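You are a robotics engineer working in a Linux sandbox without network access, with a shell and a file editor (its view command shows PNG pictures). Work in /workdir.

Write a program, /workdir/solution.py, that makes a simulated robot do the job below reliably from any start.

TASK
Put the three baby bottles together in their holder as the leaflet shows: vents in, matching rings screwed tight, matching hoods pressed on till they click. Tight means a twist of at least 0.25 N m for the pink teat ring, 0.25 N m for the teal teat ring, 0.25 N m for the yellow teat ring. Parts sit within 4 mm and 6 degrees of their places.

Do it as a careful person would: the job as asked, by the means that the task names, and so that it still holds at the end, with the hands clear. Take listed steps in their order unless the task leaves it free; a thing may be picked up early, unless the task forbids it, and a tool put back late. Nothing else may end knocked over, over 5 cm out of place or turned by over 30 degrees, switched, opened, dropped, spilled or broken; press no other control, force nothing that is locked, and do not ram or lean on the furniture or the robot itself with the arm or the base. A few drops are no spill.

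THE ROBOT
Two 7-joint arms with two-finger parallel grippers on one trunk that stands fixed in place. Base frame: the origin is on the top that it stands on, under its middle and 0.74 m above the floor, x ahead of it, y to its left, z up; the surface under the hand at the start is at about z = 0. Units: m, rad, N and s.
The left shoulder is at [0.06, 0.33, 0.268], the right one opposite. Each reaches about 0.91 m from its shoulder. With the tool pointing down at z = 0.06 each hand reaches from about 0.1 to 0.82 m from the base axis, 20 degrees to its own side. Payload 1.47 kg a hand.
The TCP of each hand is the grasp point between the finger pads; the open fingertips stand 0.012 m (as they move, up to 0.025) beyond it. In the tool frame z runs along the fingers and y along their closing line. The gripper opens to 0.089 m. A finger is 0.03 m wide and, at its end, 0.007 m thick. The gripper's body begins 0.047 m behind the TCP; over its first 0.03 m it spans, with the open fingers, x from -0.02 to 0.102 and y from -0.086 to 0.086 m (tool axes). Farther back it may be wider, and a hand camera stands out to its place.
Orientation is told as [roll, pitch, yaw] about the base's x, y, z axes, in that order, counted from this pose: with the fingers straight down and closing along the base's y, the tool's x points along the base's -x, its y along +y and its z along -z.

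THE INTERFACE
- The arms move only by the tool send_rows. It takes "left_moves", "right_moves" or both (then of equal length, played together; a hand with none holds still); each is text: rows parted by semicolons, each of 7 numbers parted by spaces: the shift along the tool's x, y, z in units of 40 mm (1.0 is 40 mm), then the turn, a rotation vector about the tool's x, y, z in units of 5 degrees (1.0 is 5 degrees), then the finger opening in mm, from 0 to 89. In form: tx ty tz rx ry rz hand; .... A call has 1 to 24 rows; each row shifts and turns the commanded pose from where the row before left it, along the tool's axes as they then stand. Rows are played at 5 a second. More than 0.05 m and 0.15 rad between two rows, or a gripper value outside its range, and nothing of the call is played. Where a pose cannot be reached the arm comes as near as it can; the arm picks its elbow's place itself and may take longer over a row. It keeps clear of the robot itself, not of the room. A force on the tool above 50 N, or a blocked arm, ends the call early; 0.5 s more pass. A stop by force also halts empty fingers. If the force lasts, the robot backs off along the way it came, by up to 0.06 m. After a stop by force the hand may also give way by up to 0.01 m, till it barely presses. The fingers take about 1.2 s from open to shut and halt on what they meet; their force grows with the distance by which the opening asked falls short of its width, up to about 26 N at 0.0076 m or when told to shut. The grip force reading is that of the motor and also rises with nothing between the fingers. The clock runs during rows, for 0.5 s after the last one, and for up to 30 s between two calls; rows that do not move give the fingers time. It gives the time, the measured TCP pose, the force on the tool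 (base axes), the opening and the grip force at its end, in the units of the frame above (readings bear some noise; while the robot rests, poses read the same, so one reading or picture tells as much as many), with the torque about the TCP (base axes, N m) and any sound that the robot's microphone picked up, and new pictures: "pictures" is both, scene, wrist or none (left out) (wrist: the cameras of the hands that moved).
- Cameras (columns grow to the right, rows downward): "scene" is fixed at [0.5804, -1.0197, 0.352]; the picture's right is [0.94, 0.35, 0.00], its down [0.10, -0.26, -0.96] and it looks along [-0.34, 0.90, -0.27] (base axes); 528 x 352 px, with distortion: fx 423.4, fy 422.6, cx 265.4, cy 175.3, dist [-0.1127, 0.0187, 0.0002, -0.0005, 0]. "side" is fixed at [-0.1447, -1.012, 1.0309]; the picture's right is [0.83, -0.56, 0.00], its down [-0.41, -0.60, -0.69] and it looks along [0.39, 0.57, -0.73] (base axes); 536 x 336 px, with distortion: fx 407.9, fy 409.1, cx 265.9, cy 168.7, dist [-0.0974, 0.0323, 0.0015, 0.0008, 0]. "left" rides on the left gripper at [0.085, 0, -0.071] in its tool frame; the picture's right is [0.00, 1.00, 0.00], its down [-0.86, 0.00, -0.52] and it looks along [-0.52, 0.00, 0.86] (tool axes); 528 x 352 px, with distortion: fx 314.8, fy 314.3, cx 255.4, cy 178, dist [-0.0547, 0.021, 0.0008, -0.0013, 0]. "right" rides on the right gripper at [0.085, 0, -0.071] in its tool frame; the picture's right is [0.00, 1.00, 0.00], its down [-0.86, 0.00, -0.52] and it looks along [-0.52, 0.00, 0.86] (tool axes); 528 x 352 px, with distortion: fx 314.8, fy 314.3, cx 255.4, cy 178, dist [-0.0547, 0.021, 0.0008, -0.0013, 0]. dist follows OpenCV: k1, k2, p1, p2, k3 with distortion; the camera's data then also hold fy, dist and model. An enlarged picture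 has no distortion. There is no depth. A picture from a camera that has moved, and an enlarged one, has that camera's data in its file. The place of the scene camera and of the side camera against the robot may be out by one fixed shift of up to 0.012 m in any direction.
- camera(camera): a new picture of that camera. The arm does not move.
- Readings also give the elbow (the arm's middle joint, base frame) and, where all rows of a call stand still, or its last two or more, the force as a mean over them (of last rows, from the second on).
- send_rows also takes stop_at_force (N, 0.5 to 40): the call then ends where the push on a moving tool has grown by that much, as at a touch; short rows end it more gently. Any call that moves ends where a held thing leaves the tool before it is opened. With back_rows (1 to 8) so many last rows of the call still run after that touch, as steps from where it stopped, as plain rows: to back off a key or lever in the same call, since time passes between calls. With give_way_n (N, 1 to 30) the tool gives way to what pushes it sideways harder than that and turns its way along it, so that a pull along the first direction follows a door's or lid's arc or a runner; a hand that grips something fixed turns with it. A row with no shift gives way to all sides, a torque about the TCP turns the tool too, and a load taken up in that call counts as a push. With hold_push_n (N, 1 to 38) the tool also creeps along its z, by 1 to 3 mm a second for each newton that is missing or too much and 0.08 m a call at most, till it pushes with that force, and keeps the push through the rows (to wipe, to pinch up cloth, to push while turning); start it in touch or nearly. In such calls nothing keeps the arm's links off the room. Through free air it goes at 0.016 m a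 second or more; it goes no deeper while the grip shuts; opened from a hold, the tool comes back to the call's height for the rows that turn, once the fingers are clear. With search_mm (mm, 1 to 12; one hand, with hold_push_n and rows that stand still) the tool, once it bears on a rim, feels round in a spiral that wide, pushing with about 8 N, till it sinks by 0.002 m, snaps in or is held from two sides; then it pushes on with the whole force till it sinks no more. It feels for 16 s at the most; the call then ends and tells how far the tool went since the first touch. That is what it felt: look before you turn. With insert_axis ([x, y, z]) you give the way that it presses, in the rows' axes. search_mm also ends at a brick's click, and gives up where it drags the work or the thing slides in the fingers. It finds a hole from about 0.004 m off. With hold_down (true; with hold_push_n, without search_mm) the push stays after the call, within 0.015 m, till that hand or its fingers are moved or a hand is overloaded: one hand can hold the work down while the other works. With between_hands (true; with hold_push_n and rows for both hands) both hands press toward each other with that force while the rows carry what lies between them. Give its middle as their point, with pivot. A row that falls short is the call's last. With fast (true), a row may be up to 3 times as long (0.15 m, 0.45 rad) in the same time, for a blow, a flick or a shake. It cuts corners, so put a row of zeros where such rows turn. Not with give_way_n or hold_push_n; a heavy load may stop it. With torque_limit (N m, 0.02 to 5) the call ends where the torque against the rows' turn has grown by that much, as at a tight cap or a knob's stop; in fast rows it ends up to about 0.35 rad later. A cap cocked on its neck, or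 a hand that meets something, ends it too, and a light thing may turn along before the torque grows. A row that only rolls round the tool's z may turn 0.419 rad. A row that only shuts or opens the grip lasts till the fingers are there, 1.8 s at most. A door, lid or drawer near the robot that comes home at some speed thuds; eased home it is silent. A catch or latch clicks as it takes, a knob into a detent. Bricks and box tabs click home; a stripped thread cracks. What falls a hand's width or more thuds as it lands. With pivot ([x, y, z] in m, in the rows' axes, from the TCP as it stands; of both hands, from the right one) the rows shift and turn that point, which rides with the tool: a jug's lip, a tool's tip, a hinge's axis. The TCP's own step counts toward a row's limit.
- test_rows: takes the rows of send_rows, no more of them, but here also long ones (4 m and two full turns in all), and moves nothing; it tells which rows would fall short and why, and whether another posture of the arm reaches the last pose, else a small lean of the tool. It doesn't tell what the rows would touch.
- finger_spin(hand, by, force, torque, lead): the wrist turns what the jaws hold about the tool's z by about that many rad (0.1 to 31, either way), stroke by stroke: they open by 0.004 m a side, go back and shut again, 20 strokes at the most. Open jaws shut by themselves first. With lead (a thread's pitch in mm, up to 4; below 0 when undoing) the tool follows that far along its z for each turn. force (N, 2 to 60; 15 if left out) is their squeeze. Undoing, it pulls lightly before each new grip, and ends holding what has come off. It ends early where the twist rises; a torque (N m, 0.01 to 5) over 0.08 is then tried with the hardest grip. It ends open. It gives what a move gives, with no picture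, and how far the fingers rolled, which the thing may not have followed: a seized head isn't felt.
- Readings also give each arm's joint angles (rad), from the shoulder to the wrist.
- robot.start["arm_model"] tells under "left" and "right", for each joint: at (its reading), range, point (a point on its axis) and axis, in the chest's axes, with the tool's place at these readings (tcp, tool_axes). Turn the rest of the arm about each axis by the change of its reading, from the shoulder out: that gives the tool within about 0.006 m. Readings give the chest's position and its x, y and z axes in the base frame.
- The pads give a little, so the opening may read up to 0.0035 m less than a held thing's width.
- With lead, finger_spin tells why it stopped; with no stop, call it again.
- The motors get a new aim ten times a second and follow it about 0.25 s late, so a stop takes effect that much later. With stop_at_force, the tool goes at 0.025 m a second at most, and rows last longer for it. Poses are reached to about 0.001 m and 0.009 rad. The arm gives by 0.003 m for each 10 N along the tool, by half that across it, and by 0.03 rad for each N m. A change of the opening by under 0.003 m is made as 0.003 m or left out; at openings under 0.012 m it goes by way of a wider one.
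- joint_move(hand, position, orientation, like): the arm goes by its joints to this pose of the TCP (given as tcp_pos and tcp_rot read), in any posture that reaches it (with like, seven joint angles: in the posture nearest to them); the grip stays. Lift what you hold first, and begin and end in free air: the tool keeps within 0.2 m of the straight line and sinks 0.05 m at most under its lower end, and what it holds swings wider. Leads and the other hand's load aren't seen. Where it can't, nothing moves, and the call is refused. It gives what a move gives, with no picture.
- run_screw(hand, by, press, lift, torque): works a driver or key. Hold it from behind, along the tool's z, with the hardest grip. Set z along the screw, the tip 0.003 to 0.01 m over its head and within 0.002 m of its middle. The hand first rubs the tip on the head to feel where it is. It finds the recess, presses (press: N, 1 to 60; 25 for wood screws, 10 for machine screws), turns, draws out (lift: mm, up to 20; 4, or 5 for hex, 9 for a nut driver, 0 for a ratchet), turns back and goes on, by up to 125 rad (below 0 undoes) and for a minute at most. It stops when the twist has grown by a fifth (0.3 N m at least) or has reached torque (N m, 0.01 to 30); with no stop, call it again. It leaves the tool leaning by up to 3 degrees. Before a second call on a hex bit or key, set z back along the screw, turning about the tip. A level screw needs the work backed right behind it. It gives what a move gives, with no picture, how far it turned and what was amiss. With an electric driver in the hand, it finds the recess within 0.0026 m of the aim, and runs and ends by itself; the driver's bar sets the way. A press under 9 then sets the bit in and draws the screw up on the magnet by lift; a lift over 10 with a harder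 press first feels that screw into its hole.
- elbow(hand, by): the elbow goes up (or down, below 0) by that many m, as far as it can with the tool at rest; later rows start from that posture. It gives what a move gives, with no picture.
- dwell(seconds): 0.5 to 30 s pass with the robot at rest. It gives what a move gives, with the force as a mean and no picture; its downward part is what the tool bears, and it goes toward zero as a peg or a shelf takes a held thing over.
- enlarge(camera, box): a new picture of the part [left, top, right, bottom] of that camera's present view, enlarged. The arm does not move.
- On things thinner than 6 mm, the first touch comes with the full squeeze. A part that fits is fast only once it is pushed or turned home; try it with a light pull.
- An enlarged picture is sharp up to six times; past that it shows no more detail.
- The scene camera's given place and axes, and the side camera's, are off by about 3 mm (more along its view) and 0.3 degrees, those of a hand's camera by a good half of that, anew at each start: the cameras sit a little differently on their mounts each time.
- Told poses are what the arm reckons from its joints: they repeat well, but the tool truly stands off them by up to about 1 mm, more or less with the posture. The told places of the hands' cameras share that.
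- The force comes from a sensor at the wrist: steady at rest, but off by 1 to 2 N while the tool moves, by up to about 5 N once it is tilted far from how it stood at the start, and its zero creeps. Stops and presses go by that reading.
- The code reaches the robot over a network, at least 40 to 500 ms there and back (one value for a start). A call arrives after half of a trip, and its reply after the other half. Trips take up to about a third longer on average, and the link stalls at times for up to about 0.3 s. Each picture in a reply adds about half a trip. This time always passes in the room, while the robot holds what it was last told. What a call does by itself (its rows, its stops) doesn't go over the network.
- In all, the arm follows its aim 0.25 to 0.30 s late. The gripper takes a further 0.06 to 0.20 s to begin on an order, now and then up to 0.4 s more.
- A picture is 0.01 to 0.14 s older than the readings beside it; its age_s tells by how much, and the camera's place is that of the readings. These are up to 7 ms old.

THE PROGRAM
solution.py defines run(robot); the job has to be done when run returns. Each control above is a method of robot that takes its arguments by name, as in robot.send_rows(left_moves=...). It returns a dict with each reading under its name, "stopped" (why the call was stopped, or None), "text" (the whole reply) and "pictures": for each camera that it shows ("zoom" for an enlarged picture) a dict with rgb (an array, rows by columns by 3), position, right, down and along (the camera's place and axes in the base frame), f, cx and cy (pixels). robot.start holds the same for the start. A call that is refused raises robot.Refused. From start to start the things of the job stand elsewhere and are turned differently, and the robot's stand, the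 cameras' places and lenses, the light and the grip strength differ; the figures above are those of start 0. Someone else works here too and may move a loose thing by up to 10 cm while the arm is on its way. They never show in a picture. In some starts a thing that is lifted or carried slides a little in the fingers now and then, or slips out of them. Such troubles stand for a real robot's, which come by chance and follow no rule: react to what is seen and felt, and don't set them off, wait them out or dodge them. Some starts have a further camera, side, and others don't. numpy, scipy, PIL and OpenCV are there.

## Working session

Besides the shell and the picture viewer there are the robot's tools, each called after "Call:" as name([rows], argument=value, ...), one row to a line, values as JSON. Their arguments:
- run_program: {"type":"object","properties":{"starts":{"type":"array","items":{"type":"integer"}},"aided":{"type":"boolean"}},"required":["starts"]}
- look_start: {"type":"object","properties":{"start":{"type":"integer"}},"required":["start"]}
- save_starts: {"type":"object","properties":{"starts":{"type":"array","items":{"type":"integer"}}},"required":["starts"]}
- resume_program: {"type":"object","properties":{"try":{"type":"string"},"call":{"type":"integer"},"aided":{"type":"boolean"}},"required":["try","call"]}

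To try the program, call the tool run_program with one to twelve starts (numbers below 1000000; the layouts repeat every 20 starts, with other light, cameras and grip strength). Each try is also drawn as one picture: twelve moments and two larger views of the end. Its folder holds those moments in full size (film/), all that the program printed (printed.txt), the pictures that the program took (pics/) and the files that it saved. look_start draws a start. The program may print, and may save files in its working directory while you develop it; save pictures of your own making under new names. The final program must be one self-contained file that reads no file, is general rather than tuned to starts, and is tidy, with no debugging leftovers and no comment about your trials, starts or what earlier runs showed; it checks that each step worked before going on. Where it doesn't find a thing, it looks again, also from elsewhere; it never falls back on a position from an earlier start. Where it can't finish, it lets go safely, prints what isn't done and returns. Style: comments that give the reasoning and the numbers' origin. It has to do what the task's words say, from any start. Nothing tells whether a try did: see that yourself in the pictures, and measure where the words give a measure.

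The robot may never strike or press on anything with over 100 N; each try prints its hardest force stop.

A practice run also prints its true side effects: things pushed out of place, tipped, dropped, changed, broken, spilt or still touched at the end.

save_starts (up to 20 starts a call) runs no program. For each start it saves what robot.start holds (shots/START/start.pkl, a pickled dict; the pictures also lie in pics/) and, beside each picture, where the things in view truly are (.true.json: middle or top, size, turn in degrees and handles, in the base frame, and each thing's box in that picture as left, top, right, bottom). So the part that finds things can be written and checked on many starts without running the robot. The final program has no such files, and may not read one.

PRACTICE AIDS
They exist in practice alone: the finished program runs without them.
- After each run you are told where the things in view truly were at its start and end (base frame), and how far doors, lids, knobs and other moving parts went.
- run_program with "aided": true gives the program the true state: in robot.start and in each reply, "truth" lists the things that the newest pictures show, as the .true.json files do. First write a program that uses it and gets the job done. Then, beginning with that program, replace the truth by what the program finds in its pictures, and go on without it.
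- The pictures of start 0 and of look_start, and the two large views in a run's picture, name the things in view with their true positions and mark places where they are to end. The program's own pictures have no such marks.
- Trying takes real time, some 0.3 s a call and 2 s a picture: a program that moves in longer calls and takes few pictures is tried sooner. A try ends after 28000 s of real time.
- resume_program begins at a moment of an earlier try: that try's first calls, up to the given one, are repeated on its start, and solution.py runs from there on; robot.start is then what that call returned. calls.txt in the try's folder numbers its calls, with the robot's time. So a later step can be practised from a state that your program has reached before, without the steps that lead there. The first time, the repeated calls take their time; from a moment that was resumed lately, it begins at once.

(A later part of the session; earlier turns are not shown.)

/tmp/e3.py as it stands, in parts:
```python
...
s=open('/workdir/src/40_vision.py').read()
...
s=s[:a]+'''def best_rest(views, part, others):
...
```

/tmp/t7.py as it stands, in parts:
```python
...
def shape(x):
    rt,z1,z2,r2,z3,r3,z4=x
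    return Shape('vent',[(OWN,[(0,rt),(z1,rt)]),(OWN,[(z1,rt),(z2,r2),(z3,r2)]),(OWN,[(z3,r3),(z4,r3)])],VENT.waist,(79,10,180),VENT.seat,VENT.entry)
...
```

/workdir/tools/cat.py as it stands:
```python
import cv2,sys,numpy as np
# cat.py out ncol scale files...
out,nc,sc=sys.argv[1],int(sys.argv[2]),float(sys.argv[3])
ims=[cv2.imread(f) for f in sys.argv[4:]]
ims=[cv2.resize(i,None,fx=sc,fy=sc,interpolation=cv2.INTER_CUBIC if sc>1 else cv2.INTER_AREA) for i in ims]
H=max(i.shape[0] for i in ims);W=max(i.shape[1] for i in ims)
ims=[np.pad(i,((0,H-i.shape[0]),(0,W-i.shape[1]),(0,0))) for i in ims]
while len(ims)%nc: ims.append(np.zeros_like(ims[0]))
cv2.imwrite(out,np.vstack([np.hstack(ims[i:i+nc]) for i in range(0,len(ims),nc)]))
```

Call:
run_program(starts=[110,105,112,100,101,102,103,104,106,107,108,109])

```text
start 110: the program ran to its end; ended at 1152 s after 700 calls; force stops 0; side effects: none; picture: runs/048_start110/film.png
truly, at the start (base frame, m): bottle holder middle [0.307, -0.135, 0.016], turned -92.0 degrees; pink bottle middle [0.161, 0.149, 0.059], turned 28.0 degrees; vent tube middle [0.299, 0.055, 0.013], turned -174.0 degrees; teal bottle middle [0.283, 0.306, 0.059], turned 6.0 degrees; vent tube middle [0.488, -0.034, 0.013], turned -80.0 degrees; yellow bottle middle [0.168, -0.188, 0.059], turned -180.0 degrees; vent tube middle [0.383, 0.012, 0.013], turned 92.0 degrees; pink teat ring middle [0.142, -0.437, 0.031], turned 159.0 degrees; pink bottle hood middle [0.368, -0.367, 0.026], turned 136.0 degrees; teal teat ring middle [0.567, -0.503, 0.031], turned 75.0 degrees; teal bottle hood middle [0.253, -0.481, 0.026], turned -127.0 degrees; yellow teat ring middle [0.433, -0.226, 0.031], turned 36.0 degrees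; yellow bottle hood middle [0.193, -0.267, 0.026], turned -79.0 degrees; vent stand middle [0.416, 0.142, 0.052], turned -92.0 degrees; leaflet middle [0.672, -0.111, 0.133], turned -86.0 degrees
truly, at the end (base frame, m): bottle holder middle [0.307, -0.135, 0.016], turned -92.0 degrees; pink bottle middle [0.31, -0.048, 0.067], turned 101.0 degrees; vent tube middle [0.311, -0.048, 0.083], turned -11.0 degrees; teal bottle middle [0.308, -0.134, 0.067], turned 6.0 degrees; vent tube middle [0.308, -0.135, 0.083], turned -61.0 degrees; yellow bottle middle [0.305, -0.221, 0.067], turned -179.0 degrees; vent tube middle [0.306, -0.22, 0.083], turned -90.0 degrees; pink teat ring middle [0.31, -0.048, 0.143], turned 75.0 degrees; pink bottle hood middle [0.31, -0.048, 0.155], turned -179.0 degrees; teal teat ring middle [0.308, -0.134, 0.143], turned -39.0 degrees; teal bottle hood middle [0.308, -0.134, 0.155], turned -39.0 degrees; yellow teat ring middle [0.305, -0.221, 0.143], turned -151.0 degrees; yellow bottle hood middle [0.305, -0.221, 0.155], turned 116.0 degrees
Trouble: something has been moved.
The pink teat ring is tight, at 0.38 N m.
The teal teat ring is tight, at 0.53 N m.
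The yellow teat ring is tight, at 0.43 N m.
All three bottles are put together.

start 105: the program ran to its end; ended at 1266 s after 665 calls; force stops 0; side effects: none; picture: runs/048_start105/film.png
truly, at the start (base frame, m): bottle holder middle [0.243, -0.146, 0.016], turned -89.0 degrees; pink bottle middle [0.126, -0.07, 0.059], turned -7.0 degrees; vent tube middle [0.394, -0.057, 0.013], turned -34.0 degrees; teal bottle middle [0.329, 0.35, 0.059], turned 161.0 degrees; vent tube middle [0.214, 0.166, 0.013], turned -11.0 degrees; yellow bottle middle [0.031, 0.109, 0.059], turned -173.0 degrees; vent tube middle [0.475, -0.025, 0.013], turned -5.0 degrees; pink teat ring middle [0.088, -0.431, 0.031], turned -138.0 degrees; pink bottle hood middle [0.261, -0.458, 0.026], turned -81.0 degrees; teal teat ring middle [0.438, -0.315, 0.031], turned -55.0 degrees; teal bottle hood middle [0.354, -0.571, 0.026], turned 59.0 degrees; yellow teat ring middle [0.427, -0.42, 0.031], turned -108.0 degrees; yellow bottle hood middle [0.127, -0.208, 0.026], turned -135.0 degrees; vent stand middle [0.376, 0.108, 0.052], turned -93.0 degrees; leaflet middle [0.625, -0.078, 0.133], turned -85.0 degrees
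truly, at the end (base frame, m): bottle holder middle [0.243, -0.146, 0.016], turned -89.0 degrees; pink bottle middle [0.242, -0.059, 0.067], turned 22.0 degrees; vent tube middle [0.242, -0.059, 0.083], turned -105.0 degrees; teal bottle middle [0.244, -0.145, 0.067], turned 85.0 degrees; vent tube middle [0.244, -0.145, 0.083], turned -71.0 degrees; yellow bottle middle [0.246, -0.232, 0.067], turned -8.0 degrees; vent tube middle [0.246, -0.233, 0.083], turned -173.0 degrees; pink teat ring middle [0.242, -0.059, 0.143], turned 171.0 degrees; pink bottle hood middle [0.242, -0.059, 0.155], turned 8.0 degrees; teal teat ring middle [0.244, -0.145, 0.143], turned 162.0 degrees; teal bottle hood middle [0.244, -0.145, 0.155], turned 163.0 degrees; yellow teat ring middle [0.246, -0.232, 0.143], turned 123.0 degrees; yellow bottle hood middle [0.246, -0.232, 0.155], turned 41.0 degrees
Trouble: the blue vent is a little off.
The pink teat ring is tight, at 0.41 N m.
The teal teat ring is tight, at 0.44 N m.
The yellow teat ring is tight, at 0.52 N m.
Trouble: the yellow hood is a little off.
All three bottles are put together.

start 112: the program ran to its end; ended at 1092 s after 610 calls; force stops 0; side effects: none; picture: runs/048_start112/film.png
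truly, at the start (base frame, m): bottle holder middle [0.235, -0.058, 0.016], turned 158.0 degrees; pink bottle middle [0.456, -0.066, 0.059], turned 9.0 degrees; vent tube middle [0.297, 0.363, 0.057], turned -122.0 degrees; teal bottle middle [0.082, 0.202, 0.059], turned 36.0 degrees; vent tube middle [0.274, 0.3, 0.015], turned -82.0 degrees; yellow bottle middle [0.184, 0.104, 0.059], turned -37.0 degrees; vent tube middle [0.449, 0.296, 0.013], turned 20.0 degrees; pink teat ring middle [0.086, -0.501, 0.031], turned -134.0 degrees; pink bottle hood middle [0.434, -0.359, 0.026], turned 112.0 degrees; teal teat ring middle [0.235, -0.375, 0.031], turned -177.0 degrees; teal bottle hood middle [0.332, -0.532, 0.026], turned 29.0 degrees; yellow teat ring middle [0.309, -0.263, 0.031], turned 108.0 degrees; yellow bottle hood middle [0.192, -0.267, 0.026], turned -140.0 degrees; vent stand middle [0.314, 0.243, 0.052], turned -95.0 degrees; leaflet middle [0.627, -0.016, 0.133], turned -86.0 degrees
truly, at the end (base frame, m): bottle holder middle [0.235, -0.058, 0.016], turned 158.0 degrees; pink bottle middle [0.316, -0.089, 0.067], turned 8.0 degrees; vent tube middle [0.234, -0.057, 0.083], turned -122.0 degrees; teal bottle middle [0.235, -0.057, 0.067], turned -40.0 degrees; vent tube middle [0.156, -0.026, 0.083], turned -38.0 degrees; yellow bottle middle [0.156, -0.026, 0.067], turned -22.0 degrees; vent tube middle [0.316, -0.089, 0.083], turned -98.0 degrees; pink teat ring middle [0.316, -0.089, 0.143], turned 159.0 degrees; pink bottle hood middle [0.316, -0.089, 0.155], turned 143.0 degrees; teal teat ring middle [0.235, -0.057, 0.143], turned 39.0 degrees; teal bottle hood middle [0.235, -0.057, 0.155], turned 73.0 degrees; yellow teat ring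 middle [0.156, -0.026, 0.143], turned -80.0 degrees; yellow bottle hood middle [0.156, -0.026, 0.155], turned -36.0 degrees
The pink teat ring is tight, at 0.35 N m.
The teal teat ring is tight, at 0.60 N m.
The yellow teat ring is tight, at 0.43 N m.
All three bottles are put together.

start 100: the program ran to its end; ended at 1245 s after 702 calls; force stops 0; side effects: none; picture: runs/048_start100/film.png
truly, at the start (base frame, m): bottle holder middle [0.313, -0.167, 0.016], turned -88.0 degrees; pink bottle middle [0.358, 0.124, 0.059], turned 72.0 degrees; vent tube middle [0.555, 0.246, 0.013], turned -32.0 degrees; teal bottle middle [0.243, 0.066, 0.059], turned 41.0 degrees; vent tube middle [0.43, -0.093, 0.013], turned 143.0 degrees; yellow bottle middle [0.165, -0.072, 0.059], turned 65.0 degrees; vent tube middle [0.517, -0.163, 0.013], turned -169.0 degrees; pink teat ring middle [0.076, -0.432, 0.031], turned -81.0 degrees; pink bottle hood middle [0.411, -0.531, 0.026], turned 150.0 degrees; teal teat ring middle [0.446, -0.421, 0.031], turned 90.0 degrees; teal bottle hood middle [0.169, -0.407, 0.026], turned -88.0 degrees; yellow teat ring middle [0.133, -0.169, 0.031], turned -109.0 degrees; yellow bottle hood middle [0.25, -0.503, 0.026], turned 56.0 degrees; vent stand middle [0.457, 0.115, 0.052], turned -88.0 degrees; leaflet middle [0.666, -0.167, 0.133], turned -90.0 degrees
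truly, at the end (base frame, m): bottle holder middle [0.313, -0.167, 0.016], turned -87.0 degrees; pink bottle middle [0.31, -0.081, 0.067], turned 56.0 degrees; teal bottle middle [0.314, -0.167, 0.067], turned 40.0 degrees; vent tube middle [0.31, -0.081, 0.083], turned -9.0 degrees; yellow bottle middle [0.318, -0.253, 0.067], turned 66.0 degrees; vent tube middle [0.314, -0.167, 0.083], turned -71.0 degrees; pink teat ring middle [0.31, -0.081, 0.143], turned -134.0 degrees; pink bottle hood middle [0.31, -0.081, 0.155], turned -136.0 degrees; teal teat ring middle [0.314, -0.167, 0.143], turned -39.0 degrees; teal bottle hood middle [0.314, -0.167, 0.155], turned -135.0 degrees; yellow teat ring middle [0.318, -0.253, 0.143], turned 120.0 degrees; yellow bottle hood middle [0.318, -0.253, 0.155], turned 162.0 degrees
The pink teat ring is tight, at 0.40 N m.
The teal teat ring is tight, at 0.40 N m.
Trouble: the left arm was stopped: stopped (left hand): the held thing left the tool; the commanded pose is now the measured one.
Trouble: the yellow teat ring has slipped out.
The yellow teat ring is tight, at 0.35 N m.
Trouble: the pink hood is not where it was.
All three bottles are put together.

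start 101: the program ran to its end; ended at 1070 s after 656 calls; force stops 0; side effects: none; picture: runs/048_start101/film.png
truly, at the start (base frame, m): bottle holder middle [0.306, -0.09, 0.016], turned -97.0 degrees; pink bottle middle [0.167, 0.142, 0.059], turned -110.0 degrees; vent tube middle [0.175, 0.468, 0.013], turned 41.0 degrees; teal bottle middle [0.285, 0.113, 0.059], turned -139.0 degrees; vent tube middle [0.33, 0.562, 0.013], turned -1.0 degrees; yellow bottle middle [0.476, 0.141, 0.059], turned 176.0 degrees; vent tube middle [0.482, 0.442, 0.013], turned 47.0 degrees; pink teat ring middle [0.354, -0.439, 0.031], turned -109.0 degrees; pink bottle hood middle [0.137, -0.221, 0.026], turned -135.0 degrees; teal teat ring middle [0.174, -0.036, 0.031], turned -93.0 degrees; teal bottle hood middle [0.452, -0.341, 0.026], turned -85.0 degrees; yellow teat ring middle [0.501, -0.01, 0.031], turned 145.0 degrees; yellow bottle hood middle [0.433, -0.227, 0.026], turned 15.0 degrees; leaflet middle [0.675, -0.039, 0.133], turned -86.0 degrees; vent stand middle [0.405, 0.396, 0.052], turned -85.0 degrees
truly, at the end (base frame, m): bottle holder middle [0.307, -0.09, 0.016], turned -97.0 degrees; pink bottle middle [0.319, -0.004, 0.067], turned -109.0 degrees; vent tube middle [0.319, -0.004, 0.083], turned -144.0 degrees; teal bottle middle [0.308, -0.09, 0.067], turned -155.0 degrees; vent tube middle [0.295, -0.177, 0.083], turned -71.0 degrees; yellow bottle middle [0.296, -0.177, 0.067], turned 130.0 degrees; vent tube middle [0.308, -0.089, 0.083], turned -111.0 degrees; pink teat ring middle [0.319, -0.004, 0.143], turned 146.0 degrees; pink bottle hood middle [0.319, -0.004, 0.155], turned -142.0 degrees; teal teat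 ring middle [0.308, -0.09, 0.143], turned 79.0 degrees; teal bottle hood middle [0.308, -0.09, 0.155], turned -26.0 degrees; yellow teat ring middle [0.296, -0.177, 0.143], turned -73.0 degrees; yellow bottle hood middle [0.296, -0.177, 0.155], turned 0.0 degrees
The pink teat ring is tight, at 0.39 N m.
The teal teat ring is tight, at 0.48 N m.
The yellow teat ring is tight, at 0.44 N m.
All three bottles are put together.

start 102: the program ran to its end; ended at 1034 s after 622 calls; force stops 0; side effects: none; picture: runs/048_start102/film.png
truly, at the start (base frame, m): bottle holder middle [0.381, -0.191, 0.016], turned -22.0 degrees; pink bottle middle [0.437, -0.048, 0.059], turned -129.0 degrees; vent tube middle [0.44, 0.273, 0.013], turned -81.0 degrees; teal bottle middle [0.397, 0.378, 0.059], turned -96.0 degrees; vent tube middle [0.205, 0.236, 0.013], turned -105.0 degrees; yellow bottle middle [0.296, -0.003, 0.059], turned -80.0 degrees; vent tube middle [0.288, 0.156, 0.013], turned 116.0 degrees; pink teat ring middle [0.221, -0.501, 0.031], turned 19.0 degrees; pink bottle hood middle [0.108, -0.535, 0.026], turned -137.0 degrees; teal teat ring middle [0.272, -0.392, 0.031], turned 72.0 degrees; teal bottle hood middle [0.469, -0.467, 0.026], turned 38.0 degrees; yellow teat ring middle [0.377, -0.436, 0.031], turned -12.0 degrees; yellow bottle hood middle [0.071, -0.224, 0.026], turned -90.0 degrees; vent stand middle [0.464, 0.138, 0.052], turned -101.0 degrees; leaflet middle [0.67, -0.127, 0.133], turned -91.0 degrees
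truly, at the end (base frame, m): bottle holder middle [0.381, -0.19, 0.016], turned -22.0 degrees; pink bottle middle [0.302, -0.159, 0.067], turned -144.0 degrees; vent tube middle [0.463, -0.221, 0.083], turned -19.0 degrees; teal bottle middle [0.382, -0.191, 0.067], turned -156.0 degrees; vent tube middle [0.383, -0.191, 0.083], turned -21.0 degrees; yellow bottle middle [0.462, -0.222, 0.067], turned -126.0 degrees; vent tube middle [0.302, -0.158, 0.083], turned -52.0 degrees; pink teat ring middle [0.302, -0.159, 0.143], turned -92.0 degrees; pink bottle hood middle [0.302, -0.159, 0.155], turned -33.0 degrees; teal teat ring middle [0.382, -0.191, 0.143], turned -101.0 degrees; teal bottle hood middle [0.382, -0.191, 0.155], turned 66.0 degrees; yellow teat ring middle [0.462, -0.222, 0.143], turned -171.0 degrees; yellow bottle hood middle [0.462, -0.222, 0.155], turned -163.0 degrees
The pink teat ring is tight, at 0.40 N m.
The teal teat ring is tight, at 0.40 N m.
The yellow teat ring is tight, at 0.57 N m.
All three bottles are put together.

start 103: the program ran to its end; ended at 1025 s after 640 calls; force stops 0; side effects: none; picture: runs/048_start103/film.png
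truly, at the start (base frame, m): bottle holder middle [0.315, -0.122, 0.016], turned 91.0 degrees; pink bottle middle [0.456, -0.107, 0.059], turned -134.0 degrees; vent tube middle [0.436, -0.002, 0.013], turned -106.0 degrees; teal bottle middle [0.363, 0.359, 0.059], turned 26.0 degrees; vent tube middle [0.29, 0.228, 0.013], turned -146.0 degrees; yellow bottle middle [0.203, -0.047, 0.059], turned 41.0 degrees; vent tube middle [0.254, 0.156, 0.013], turned 88.0 degrees; pink teat ring middle [0.15, -0.156, 0.031], turned 58.0 degrees; pink bottle hood middle [0.449, -0.252, 0.026], turned 90.0 degrees; teal teat ring middle [0.358, -0.362, 0.031], turned -109.0 degrees; teal bottle hood middle [0.498, -0.36, 0.026], turned 177.0 degrees; yellow teat ring middle [0.195, -0.314, 0.031], turned -13.0 degrees; yellow bottle hood middle [0.129, -0.523, 0.026], turned -97.0 degrees; vent stand middle [0.415, 0.15, 0.052], turned -90.0 degrees; leaflet middle [0.68, -0.159, 0.133], turned -92.0 degrees
truly, at the end (base frame, m): bottle holder middle [0.315, -0.122, 0.016], turned 91.0 degrees; pink bottle middle [0.317, -0.208, 0.067], turned -149.0 degrees; vent tube middle [0.316, -0.035, 0.083], turned -103.0 degrees; teal bottle middle [0.316, -0.122, 0.067], turned -34.0 degrees; vent tube middle [0.317, -0.122, 0.083], turned -79.0 degrees; yellow bottle middle [0.315, -0.036, 0.067], turned 55.0 degrees; vent tube middle [0.318, -0.208, 0.083], turned -74.0 degrees; pink teat ring middle [0.317, -0.208, 0.143], turned -143.0 degrees; pink bottle hood middle [0.317, -0.208, 0.155], turned 119.0 degrees; teal teat ring middle [0.316, -0.122, 0.143], turned 108.0 degrees; teal bottle hood middle [0.316, -0.122, 0.155], turned -123.0 degrees; yellow teat ring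 middle [0.315, -0.036, 0.143], turned -158.0 degrees; yellow bottle hood middle [0.315, -0.036, 0.155], turned 23.0 degrees
The pink teat ring is tight, at 0.37 N m.
The teal teat ring is tight, at 0.40 N m.
The yellow teat ring is tight, at 0.42 N m.
All three bottles are put together.

start 104: the program ran to its end; ended at 1277 s after 751 calls; force stops 0; side effects: none; picture: runs/048_start104/film.png
truly, at the start (base frame, m): bottle holder middle [0.241, -0.053, 0.016], turned 166.0 degrees; pink bottle middle [0.128, 0.127, 0.059], turned 69.0 degrees; vent tube middle [0.47, 0.169, 0.015], turned 85.0 degrees; teal bottle middle [0.313, 0.174, 0.059], turned -22.0 degrees; vent tube middle [0.339, 0.357, 0.013], turned 27.0 degrees; yellow bottle middle [0.271, 0.088, 0.059], turned -82.0 degrees; vent tube middle [0.433, -0.084, 0.013], turned 127.0 degrees; pink teat ring middle [0.361, -0.501, 0.031], turned -38.0 degrees; pink bottle hood middle [0.356, -0.378, 0.026], turned 3.0 degrees; teal teat ring middle [0.489, -0.179, 0.031], turned 131.0 degrees; teal bottle hood middle [0.392, -0.268, 0.026], turned 37.0 degrees; yellow teat ring middle [0.189, -0.513, 0.031], turned 14.0 degrees; yellow bottle hood middle [0.27, -0.262, 0.026], turned -44.0 degrees; vent stand middle [0.457, 0.164, 0.052], turned -91.0 degrees; leaflet middle [0.688, -0.113, 0.133], turned -90.0 degrees
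truly, at the end (base frame, m): bottle holder middle [0.237, -0.054, 0.016], turned 167.0 degrees; pink bottle middle [0.321, -0.074, 0.067], turned 172.0 degrees; vent tube middle [0.153, -0.035, 0.083], turned -123.0 degrees; teal bottle middle [0.237, -0.055, 0.067], turned -32.0 degrees; vent tube middle [0.237, -0.055, 0.083], turned -48.0 degrees; yellow bottle middle [0.153, -0.035, 0.067], turned -113.0 degrees; vent tube middle [0.321, -0.074, 0.083], turned -89.0 degrees; pink teat ring middle [0.321, -0.074, 0.143], turned -166.0 degrees; pink bottle hood middle [0.321, -0.074, 0.155], turned 47.0 degrees; teal teat ring middle [0.237, -0.055, 0.143], turned -70.0 degrees; teal bottle hood middle [0.237, -0.055, 0.155], turned 53.0 degrees; yellow teat ring middle [0.153, -0.035, 0.143], turned -76.0 degrees; yellow bottle hood middle [0.153, -0.035, 0.155], turned -58.0 degrees
Trouble: the holder's labels can't be read.
Trouble: the holder's labels can't be read.
Trouble: the right arm was stopped: stopped (right hand): the held thing left the tool; the commanded pose is now the measured one.
Trouble: the pink bottle has slipped out.
Trouble: the teal bottle does not go down.
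Trouble: the teal bottle is a little off.
The pink teat ring is tight, at 0.45 N m.
The teal teat ring is tight, at 0.39 N m.
The yellow teat ring is tight, at 0.47 N m.
All three bottles are put together.

start 106: the program ran to its end; ended at 969 s after 626 calls; force stops 0; side effects: none; picture: runs/048_start106/film.png
truly, at the start (base frame, m): bottle holder middle [0.326, -0.152, 0.016], turned -95.0 degrees; pink bottle middle [0.159, 0.178, 0.059], turned -33.0 degrees; vent tube middle [0.49, 0.257, 0.013], turned 112.0 degrees; teal bottle middle [0.338, 0.306, 0.059], turned 22.0 degrees; vent tube middle [0.184, 0.011, 0.013], turned 44.0 degrees; yellow bottle middle [0.456, -0.123, 0.059], turned -6.0 degrees; vent tube middle [0.23, -0.089, 0.013], turned -39.0 degrees; pink teat ring middle [0.344, -0.438, 0.031], turned -117.0 degrees; pink bottle hood middle [0.471, -0.252, 0.026], turned -6.0 degrees; teal teat ring middle [0.195, -0.395, 0.031], turned 138.0 degrees; teal bottle hood middle [0.509, -0.441, 0.026], turned 52.0 degrees; yellow teat ring middle [0.097, -0.504, 0.031], turned -137.0 degrees; yellow bottle hood middle [0.381, -0.576, 0.026], turned -1.0 degrees; leaflet middle [0.664, -0.032, 0.133], turned -88.0 degrees; vent stand middle [0.444, 0.115, 0.052], turned -107.0 degrees
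truly, at the end (base frame, m): bottle holder middle [0.326, -0.152, 0.016], turned -95.0 degrees; pink bottle middle [0.335, -0.066, 0.067], turned 26.0 degrees; vent tube middle [0.32, -0.237, 0.083], turned -45.0 degrees; teal bottle middle [0.327, -0.152, 0.067], turned -39.0 degrees; vent tube middle [0.328, -0.152, 0.083], turned -41.0 degrees; yellow bottle middle [0.32, -0.237, 0.067], turned -21.0 degrees; vent tube middle [0.335, -0.066, 0.083], turned 93.0 degrees; pink teat ring middle [0.335, -0.066, 0.143], turned 113.0 degrees; pink bottle hood middle [0.335, -0.066, 0.155], turned 25.0 degrees; teal teat ring middle [0.327, -0.152, 0.143], turned 25.0 degrees; teal bottle hood middle [0.327, -0.152, 0.155], turned 113.0 degrees; yellow teat ring middle [0.32, -0.237, 0.143], turned 156.0 degrees; yellow bottle hood middle [0.32, -0.237, 0.155], turned 73.0 degrees
The pink teat ring is tight, at 0.41 N m.
The teal teat ring is tight, at 0.36 N m.
The yellow teat ring is tight, at 0.37 N m.
All three bottles are put together.

start 107: the program ran to its end; ended at 1243 s after 640 calls; force stops 0; side effects: none; picture: runs/048_start107/film.png
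truly, at the start (base frame, m): bottle holder middle [0.289, 0.147, 0.016], turned -174.0 degrees; pink bottle middle [0.263, 0.307, 0.059], turned 74.0 degrees; vent tube middle [0.493, 0.376, 0.013], turned 158.0 degrees; teal bottle middle [0.162, 0.455, 0.059], turned 74.0 degrees; vent tube middle [0.271, 0.563, 0.013], turned -7.0 degrees; yellow bottle middle [0.374, 0.544, 0.059], turned 88.0 degrees; vent tube middle [0.333, -0.064, 0.013], turned -145.0 degrees; pink teat ring middle [0.419, -0.137, 0.031], turned -174.0 degrees; pink bottle hood middle [0.464, 0.005, 0.026], turned -92.0 degrees; teal teat ring middle [0.101, -0.123, 0.031], turned -138.0 degrees; teal bottle hood middle [0.334, -0.362, 0.026], turned 31.0 degrees; yellow teat ring middle [0.165, 0.004, 0.031], turned -58.0 degrees; yellow bottle hood middle [0.163, -0.25, 0.026], turned 71.0 degrees; vent stand middle [0.415, 0.35, 0.052], turned -90.0 degrees; leaflet middle [0.662, 0.017, 0.133], turned -84.0 degrees
truly, at the end (base frame, m): bottle holder middle [0.289, 0.148, 0.016], turned -174.0 degrees; pink bottle middle [0.375, 0.156, 0.067], turned 57.0 degrees; teal bottle middle [0.289, 0.149, 0.067], turned -1.0 degrees; vent tube middle [0.289, 0.148, 0.083], turned -100.0 degrees; yellow bottle middle [0.204, 0.14, 0.067], turned 15.0 degrees; vent tube middle [0.376, 0.156, 0.083], turned -116.0 degrees; pink teat ring middle [0.375, 0.156, 0.143], turned 27.0 degrees; pink bottle hood middle [0.375, 0.156, 0.155], turned -82.0 degrees; teal teat ring middle [0.289, 0.149, 0.143], turned 108.0 degrees; teal bottle hood middle [0.289, 0.149, 0.155], turned 76.0 degrees; yellow teat ring middle [0.204, 0.14, 0.143], turned 130.0 degrees; yellow bottle hood middle [0.204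, 0.14, 0.155], turned -125.0 degrees
The pink teat ring is tight, at 0.41 N m.
The teal teat ring is tight, at 0.51 N m.
The yellow teat ring is tight, at 0.40 N m.
All three bottles are put together.

start 108: the program ran to its end; ended at 962 s after 627 calls; force stops 0; side effects: none; picture: runs/048_start108/film.png
truly, at the start (base frame, m): bottle holder middle [0.311, -0.128, 0.016], turned -90.0 degrees; pink bottle middle [0.268, 0.09, 0.059], turned 7.0 degrees; vent tube middle [0.209, 0.189, 0.013], turned 83.0 degrees; teal bottle middle [0.359, 0.334, 0.059], turned -134.0 degrees; vent tube middle [0.195, 0.076, 0.013], turned -93.0 degrees; yellow bottle middle [0.189, -0.069, 0.059], turned -140.0 degrees; vent tube middle [0.403, -0.051, 0.013], turned 43.0 degrees; pink teat ring middle [0.317, -0.535, 0.031], turned -3.0 degrees; pink bottle hood middle [0.397, -0.366, 0.026], turned -76.0 degrees; teal teat ring middle [0.163, -0.521, 0.031], turned 31.0 degrees; teal bottle hood middle [0.542, -0.409, 0.026], turned -122.0 degrees; yellow teat ring middle [0.286, -0.317, 0.031], turned 6.0 degrees; yellow bottle hood middle [0.164, -0.223, 0.026], turned 10.0 degrees; leaflet middle [0.634, -0.051, 0.133], turned -95.0 degrees; vent stand middle [0.415, 0.15, 0.052], turned -90.0 degrees
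truly, at the end (base frame, m): bottle holder middle [0.312, -0.128, 0.016], turned -90.0 degrees; pink bottle middle [0.312, -0.041, 0.067], turned -8.0 degrees; vent tube middle [0.312, -0.041, 0.083], turned -4.0 degrees; teal bottle middle [0.312, -0.127, 0.067], turned 167.0 degrees; vent tube middle [0.313, -0.214, 0.083], turned -50.0 degrees; yellow bottle middle [0.313, -0.214, 0.067], turned -125.0 degrees; vent tube middle [0.312, -0.127, 0.083], turned -59.0 degrees; pink teat ring middle [0.312, -0.041, 0.143], turned -102.0 degrees; pink bottle hood middle [0.312, -0.041, 0.155], turned -32.0 degrees; teal teat ring middle [0.312, -0.127, 0.143], turned -52.0 degrees; teal bottle hood middle [0.312, -0.127, 0.155], turned -47.0 degrees; yellow teat ring middle [0.313, -0.214, 0.143], turned 178.0 degrees; yellow bottle hood middle [0.313, -0.214, 0.155], turned 8.0 degrees
The pink teat ring is tight, at 0.56 N m.
The teal teat ring is tight, at 0.49 N m.
The yellow teat ring is tight, at 0.48 N m.
All three bottles are put together.

start 109: the program ran to its end; ended at 1062 s after 662 calls; force stops 0; side effects: none; picture: runs/048_start109/film.png
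truly, at the start (base frame, m): bottle holder middle [0.333, -0.123, 0.016], turned -86.0 degrees; pink bottle middle [0.301, 0.117, 0.059], turned 90.0 degrees; vent tube middle [0.37, 0.318, 0.013], turned -114.0 degrees; teal bottle middle [0.178, 0.277, 0.059], turned -131.0 degrees; vent tube middle [0.199, -0.066, 0.013], turned 49.0 degrees; yellow bottle middle [0.23, 0.03, 0.059], turned -165.0 degrees; vent tube middle [0.398, 0.237, 0.015], turned 93.0 degrees; pink teat ring middle [0.168, -0.412, 0.031], turned 92.0 degrees; pink bottle hood middle [0.195, -0.514, 0.026], turned 102.0 degrees; teal teat ring middle [0.219, -0.264, 0.031], turned 9.0 degrees; teal bottle hood middle [0.401, -0.485, 0.026], turned 118.0 degrees; yellow teat ring middle [0.429, -0.381, 0.031], turned -29.0 degrees; yellow bottle hood middle [0.451, -0.089, 0.026], turned 171.0 degrees; vent stand middle [0.437, 0.146, 0.052], turned -87.0 degrees; leaflet middle [0.692, -0.137, 0.133], turned -89.0 degrees
truly, at the end (base frame, m): bottle holder middle [0.334, -0.124, 0.016], turned -86.0 degrees; pink bottle middle [0.329, -0.038, 0.067], turned 75.0 degrees; vent tube middle [0.334, -0.123, 0.083], turned 82.0 degrees; teal bottle middle [0.334, -0.123, 0.067], turned 157.0 degrees; vent tube middle [0.329, -0.038, 0.083], turned 96.0 degrees; yellow bottle middle [0.339, -0.21, 0.067], turned -161.0 degrees; vent tube middle [0.339, -0.21, 0.083], turned 153.0 degrees; pink teat ring middle [0.329, -0.038, 0.143], turned -4.0 degrees; pink bottle hood middle [0.329, -0.038, 0.155], turned -153.0 degrees; teal teat ring middle [0.334, -0.123, 0.143], turned -119.0 degrees; teal bottle hood middle [0.334, -0.123, 0.155], turned -153.0 degrees; yellow teat ring middle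 [0.339, -0.21, 0.143], turned -157.0 degrees; yellow bottle hood middle [0.339, -0.21, 0.155], turned 156.0 degrees
Trouble: something has been moved.
The pink teat ring is tight, at 0.38 N m.
The teal teat ring is tight, at 0.48 N m.
The yellow teat ring is tight, at 0.38 N m.
All three bottles are put together.
```

```bash
cd /workdir; sed -n '/^def read_labels/,$p' src/40_vision.py; sed -n '/^def classify/,/^class View/p' src/40_vision.py; for s in 100 107 104; do ls runs/048_start$s/film | tr '\n' ' '; echo; done; grep -c camera runs/048_start104/calls.txt; grep camera runs/048_start104/calls.txt | head -70 | awk '{printf "%s@%s ",$1,$2}'; ls runs/048_start104/pics | grep png | sed -n 5,70p | tr '\n' ' '
```

```text
def read_labels(views, holder):
    """The colours of the holder's wells from the labels on its side, or None if they don't show."""
    shown = np.zeros((3, 3))
    patch = np.stack(np.meshgrid(np.linspace(-0.012, 0.012, 5), [0], np.linspace(0.012, 0.02, 3)), -1).reshape(-1, 3)
    for view, side, well in itertools.product(views, (-1, 1), range(3)):
        points = holder.to_world(patch + [holder.WELLS[well], side * holder.BOXES[0][1][1], 0])
        facing = unit(view.position - points[0]) @ holder.axes[:, 1] * side
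        pixels = view.project(points).round().astype(int)
        if facing > 0.15 and (pixels >= 0).all() and (pixels < view.size).all():
            labels = view.labels[pixels[:, 1], pixels[:, 0]]
            shown[well] += [facing * np.mean(labels == PAINT[colour]) for colour in COLOURS]
    ranked = sorted(itertools.permutations(range(3)), key=lambda order: -shown[range(3), order].sum())
    best, second = (shown[range(3), order].sum() for order in ranked[:2])
    return [COLOURS[i] for i in ranked[0]] if best - second > 0.3 and best > 1.3 * second else None


def strays(view, paint, things):
    """The blobs of a colour that none of the things accounts for: (area, pixel of the middle)."""
    left = np.uint8((view.labels == paint) & ~view.backdrop)
    for drawing in (view.drawing(thing) for thing in things if paint in thing.paints):
        if drawing:
            left[drawing[0]][drawing[1] > 0] = 0
    _, _, stats, centres = cv2.connectedComponentsWithStats(left)
    for pixels, centre in zip(stats[1:, cv2.CC_STAT_AREA], centres[1:]):
        spot = view.on_plane(centre, 0.025)
        area = pixels / view.scale(spot) ** 2
        if 2.5e-4 < area < 0.02 and norm(spot[:2]) < 1.0:  # from a quarter of a vent to four bottles
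            yield area, centre


def find_parts(views, wanted, others, resting=True):
    """Look for loose parts and put them where they are seen. Each stray blob of their colour is
    matched with each way that they can lie, and the best matches are fitted in all views."""
    for paint in sorted({part.paint for part in wanted}):
        missing, candidates = [part for part in wanted if part.paint == paint], []
        kinds = list({part.shape: part for part in missing}.values())
        blobs = [(area, view, centre) for view in views for area, centre in strays(view, paint, others)]
        for _, view, centre in sorted(blobs, key=lambda blob: -blob[0])[:30 if resting else 4]:
            explained = [guess for _, sure, guess in candidates if sure > 0.85]
            if all(norm(centre - c) > 6 for _, c in strays(view, paint, others + explained)):
                continue
            guesses = sorted(blob_guesses(view, centre, kinds, resting), key=lambda g: -np.subtract(*view.votes(g)))
            best = sorted(guesses[:8 if resting else 120], key=lambda g: -evidence(views, g)[0])[:2 if resting else 5]
            for guess in best + [g for g in guesses if g.tilt == 0 and resting and g not in best]:
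                fit(views, [guess], others)
                candidates.append((match(views, guess, others), evidence(views, guess)[1], guess))
        for amount, sure, guess in sorted(candidates, key=lambda candidate: -candidate[0]):
            part = next((part for part in missing if part.shape is guess.shape), None)
            core = guess.spheres()[:, :3]
            apart = all(thing.distance(core).min() > -0.002 for thing in others
                        if not (guess.hollow and thing.paint == PAINT["blue"]) and (resting or not thing.hollow))
            if part and amount > 0.4 and sure > 0.55 and apart:
                part.put(best_rest(views, guess, others))
                missing.remove(part)
                others = others + [part]


def blob_guesses(view, centre, kinds, resting):
    """Poses of each kind of part, placed so that its colour's middle shows at a pixel: either as
    it can rest on the table, or at any tilt and height, as it might lie on other things."""
    for kind in kinds:
        for tilt, towards in kind.shape.postures() if resting else kind.shape.postures(np.linspace(0, np.pi, 7), 12):
            for height in (0,) if resting else (0.005, 0.032, 0.07, 0.12):
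                guess = kind.rested(tilt, towards)
                guess.move(view.on_plane(centre, guess.middle[2] + height) - guess.middle)
                guess.resting, drawing, z = resting, view.drawing(guess), guess.middle[2]
                rows, cols = np.nonzero(drawing[1] == guess.paint) if drawing else ((), ())
                if len(rows):
                    drawn = [cols.mean() + drawing[0][1].start, rows.mean() + drawing[0][0].start]
                    guess.move(view.on_plane(centre, z) - view.on_plane(drawn, z))
                    yield guess
def classify(rgb):
    """Label each pixel. The hue bands leave some 8 degrees round what the plastics show in warm and
    in cool light. Table and white differ in 3 log G - 2 log R - log B, which the light's warmth
    hardly changes: it is about 0.5 for the green table and 0 for white."""
    smooth = cv2.GaussianBlur(rgb, (0, 0), 0.8)
    hue, sat, val = cv2.split(cv2.cvtColor(smooth.astype(np.float32) / 255, cv2.COLOR_RGB2HSV))
    labels = np.where(np.log(smooth + np.float32(4)) @ np.float32([-2, 3, -1]) > 0.24, TABLE, PLAIN).astype(np.uint8)
    # The table's deep shadows come near yellow in warm light, so yellow has to be brighter.
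    for colour, low, high, pale, dark in (("pink", 322, 368, 0.2, 0.14), ("teal", 135, 184, 0.38, 0.12),
                                          ("yellow", 28, 62, 0.58, 0.27), ("blue", 184, 230, 0.2, 0.14)):
        labels[((hue - low) % 360 < high - low) & (sat > pale) & (val > dark)] = PAINT[colour]
    return labels


def fill(image, pixels, value):
    """Paint the convex hull of some pixel places."""
    hull = cv2.convexHull(np.clip(pixels, -2e4, 2e4).astype(np.float32))
    cv2.fillConvexPoly(image, np.round(hull * 16).astype(np.int32), int(value), shift=4)


class View:
00_0s.png 01_42s.png 02_115s.png 03_160s.png 04_224s.png 05_315s.png 06_400s.png 07_554s.png 08_763s.png 09_940s.png 10_1098s.png 11_1245s.png 
00_0s.png 01_41s.png 02_106s.png 03_149s.png 04_210s.png 05_297s.png 06_418s.png 07_574s.png 08_787s.png 09_922s.png 10_1077s.png 11_1243s.png 
00_0s.png 01_48s.png 02_101s.png 03_150s.png 04_229s.png 05_287s.png 06_428s.png 07_532s.png 08_735s.png 09_1008s.png 10_1120s.png 11_1277s.png 
149
5@14.0 7@18.5 9@22.2 11@24.5 13@28.8 17@39.9 19@44.4 21@48.0 23@50.3 25@54.6 29@95.5 31@98.4 33@101.0 35@104.4 37@107.2 39@110.9 42@115.6 44@120.0 46@123.7 48@126.0 50@130.3 54@141.4 56@146.2 58@149.8 60@152.9 62@157.2 66@175.4 68@178.3 70@180.9 72@184.5 74@187.3 76@191.0 79@195.7 81@200.2 83@203.8 85@206.1 87@210.4 91@221.4 93@225.9 95@229.5 97@231.8 99@236.1 103@250.1 105@253.0 107@255.6 109@259.0 113@264.9 115@266.0 122@279.0 124@283.4 126@287.1 128@289.4 130@293.7 134@304.7 136@309.2 138@312.8 140@315.1 142@319.4 146@349.2 148@350.8 155@361.6 157@363.3 167@389.2 171@392.7 173@394.4 179@401.1 184@411.2 186@413.1 200@432.7 202@434.5 007_right.png 009_right.png 012_right.png 014_right.png 017_right.png 022_left.png 024_left.png 027_left.png 029_left.png 032_left.png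 038_right.png 040_right.png 043_right.png 045_right.png 048_right.png 050_right.png 054_right.png 057_right.png 059_right.png 061_right.png 064_right.png 069_left.png 071_left.png 074_left.png 076_left.png 078_left.png 083_right.png 086_right.png 088_right.png 090_right.png 092_right.png 095_right.png 098_right.png 100_right.png 103_right.png 105_right.png 107_right.png 112_left.png 114_left.png 117_left.png 119_left.png 121_left.png 126_right.png 128_right.png 131_right.png 133_right.png 137_right.png 139_right.png 147_right.png 149_right.png 152_right.png 154_right.png 156_right.png 161_left.png 163_left.png 165_left.png 167_left.png 169_left.png 174_left.png 176_left.png 183_left.png 185_left.png 197_left.png 201_left.png 203_left.png 209_left.png 
```

View /workdir/runs/048_start100/film.png

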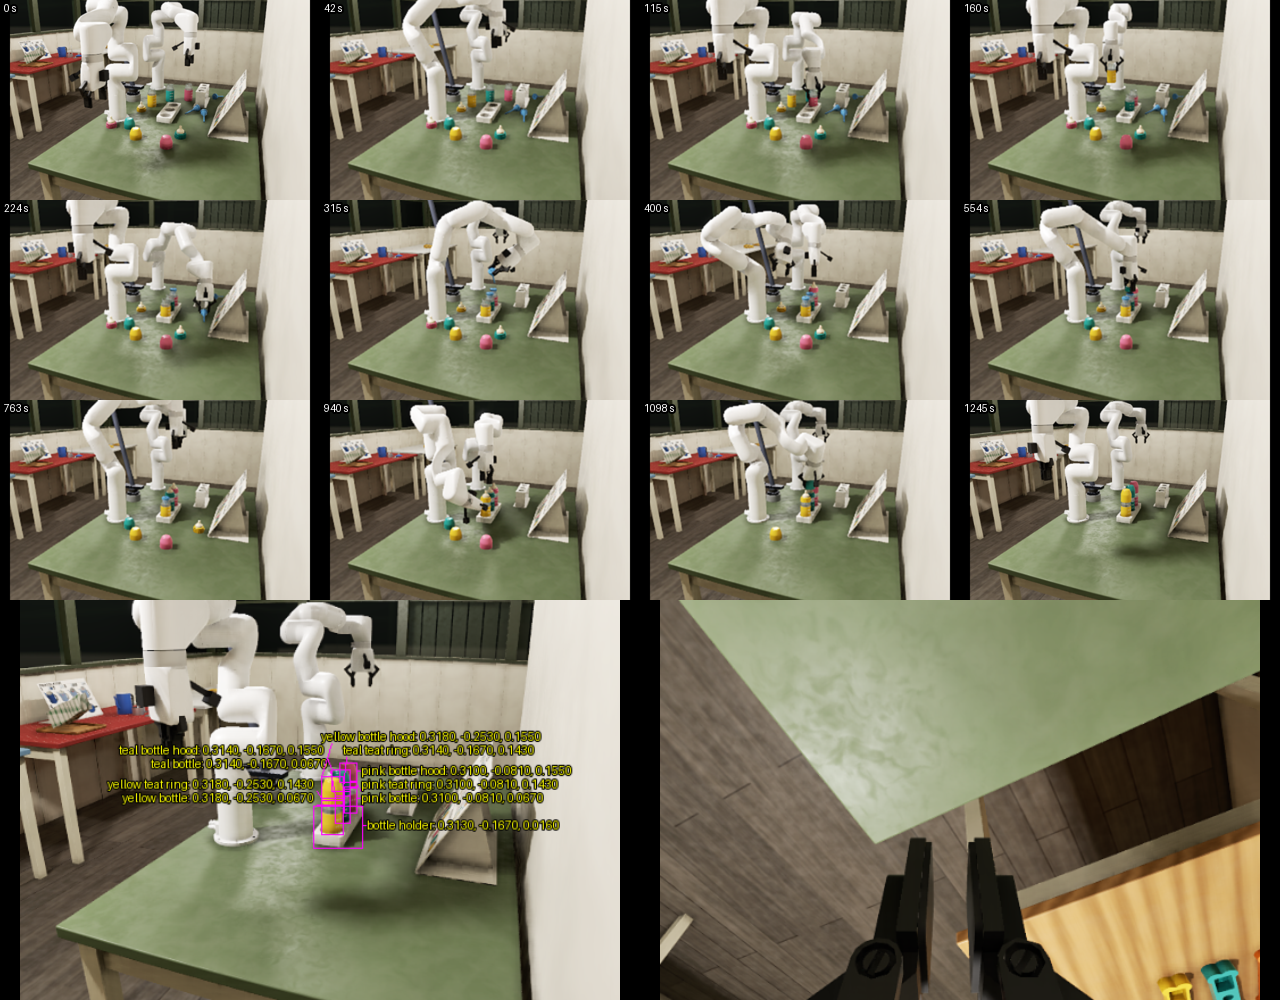

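```bash
cd /workdir; python - <<'EOF'
import cv2,numpy as np
ims=[]
for f in ('048_start100/film/06_400s','048_start100/film/11_1245s','048_start107/film/06_418s','048_start107/film/11_1243s'):
    im=cv2.imread('runs/%s.png'%f); H,W=im.shape[:2]; c=im[int(H*.3):int(H*.7),int(W*.38):int(W*.72)]
    ims.append(cv2.resize(c,(480,380),interpolation=cv2.INTER_CUBIC))
cv2.imwrite('out/chk.png',np.vstack([np.hstack(ims[:2]),np.hstack(ims[2:])]))
EOF
P=runs/048_start104/pics; python tools/cat.py out/lab.png 3 0.85 $P/038_right.png $P/040_right.png $P/043_right.png $P/045_right.png $P/048_right.png $P/050_right.png $P/126_right.png $P/128_right.png $P/133_right.png
```

```text
(no output)
```

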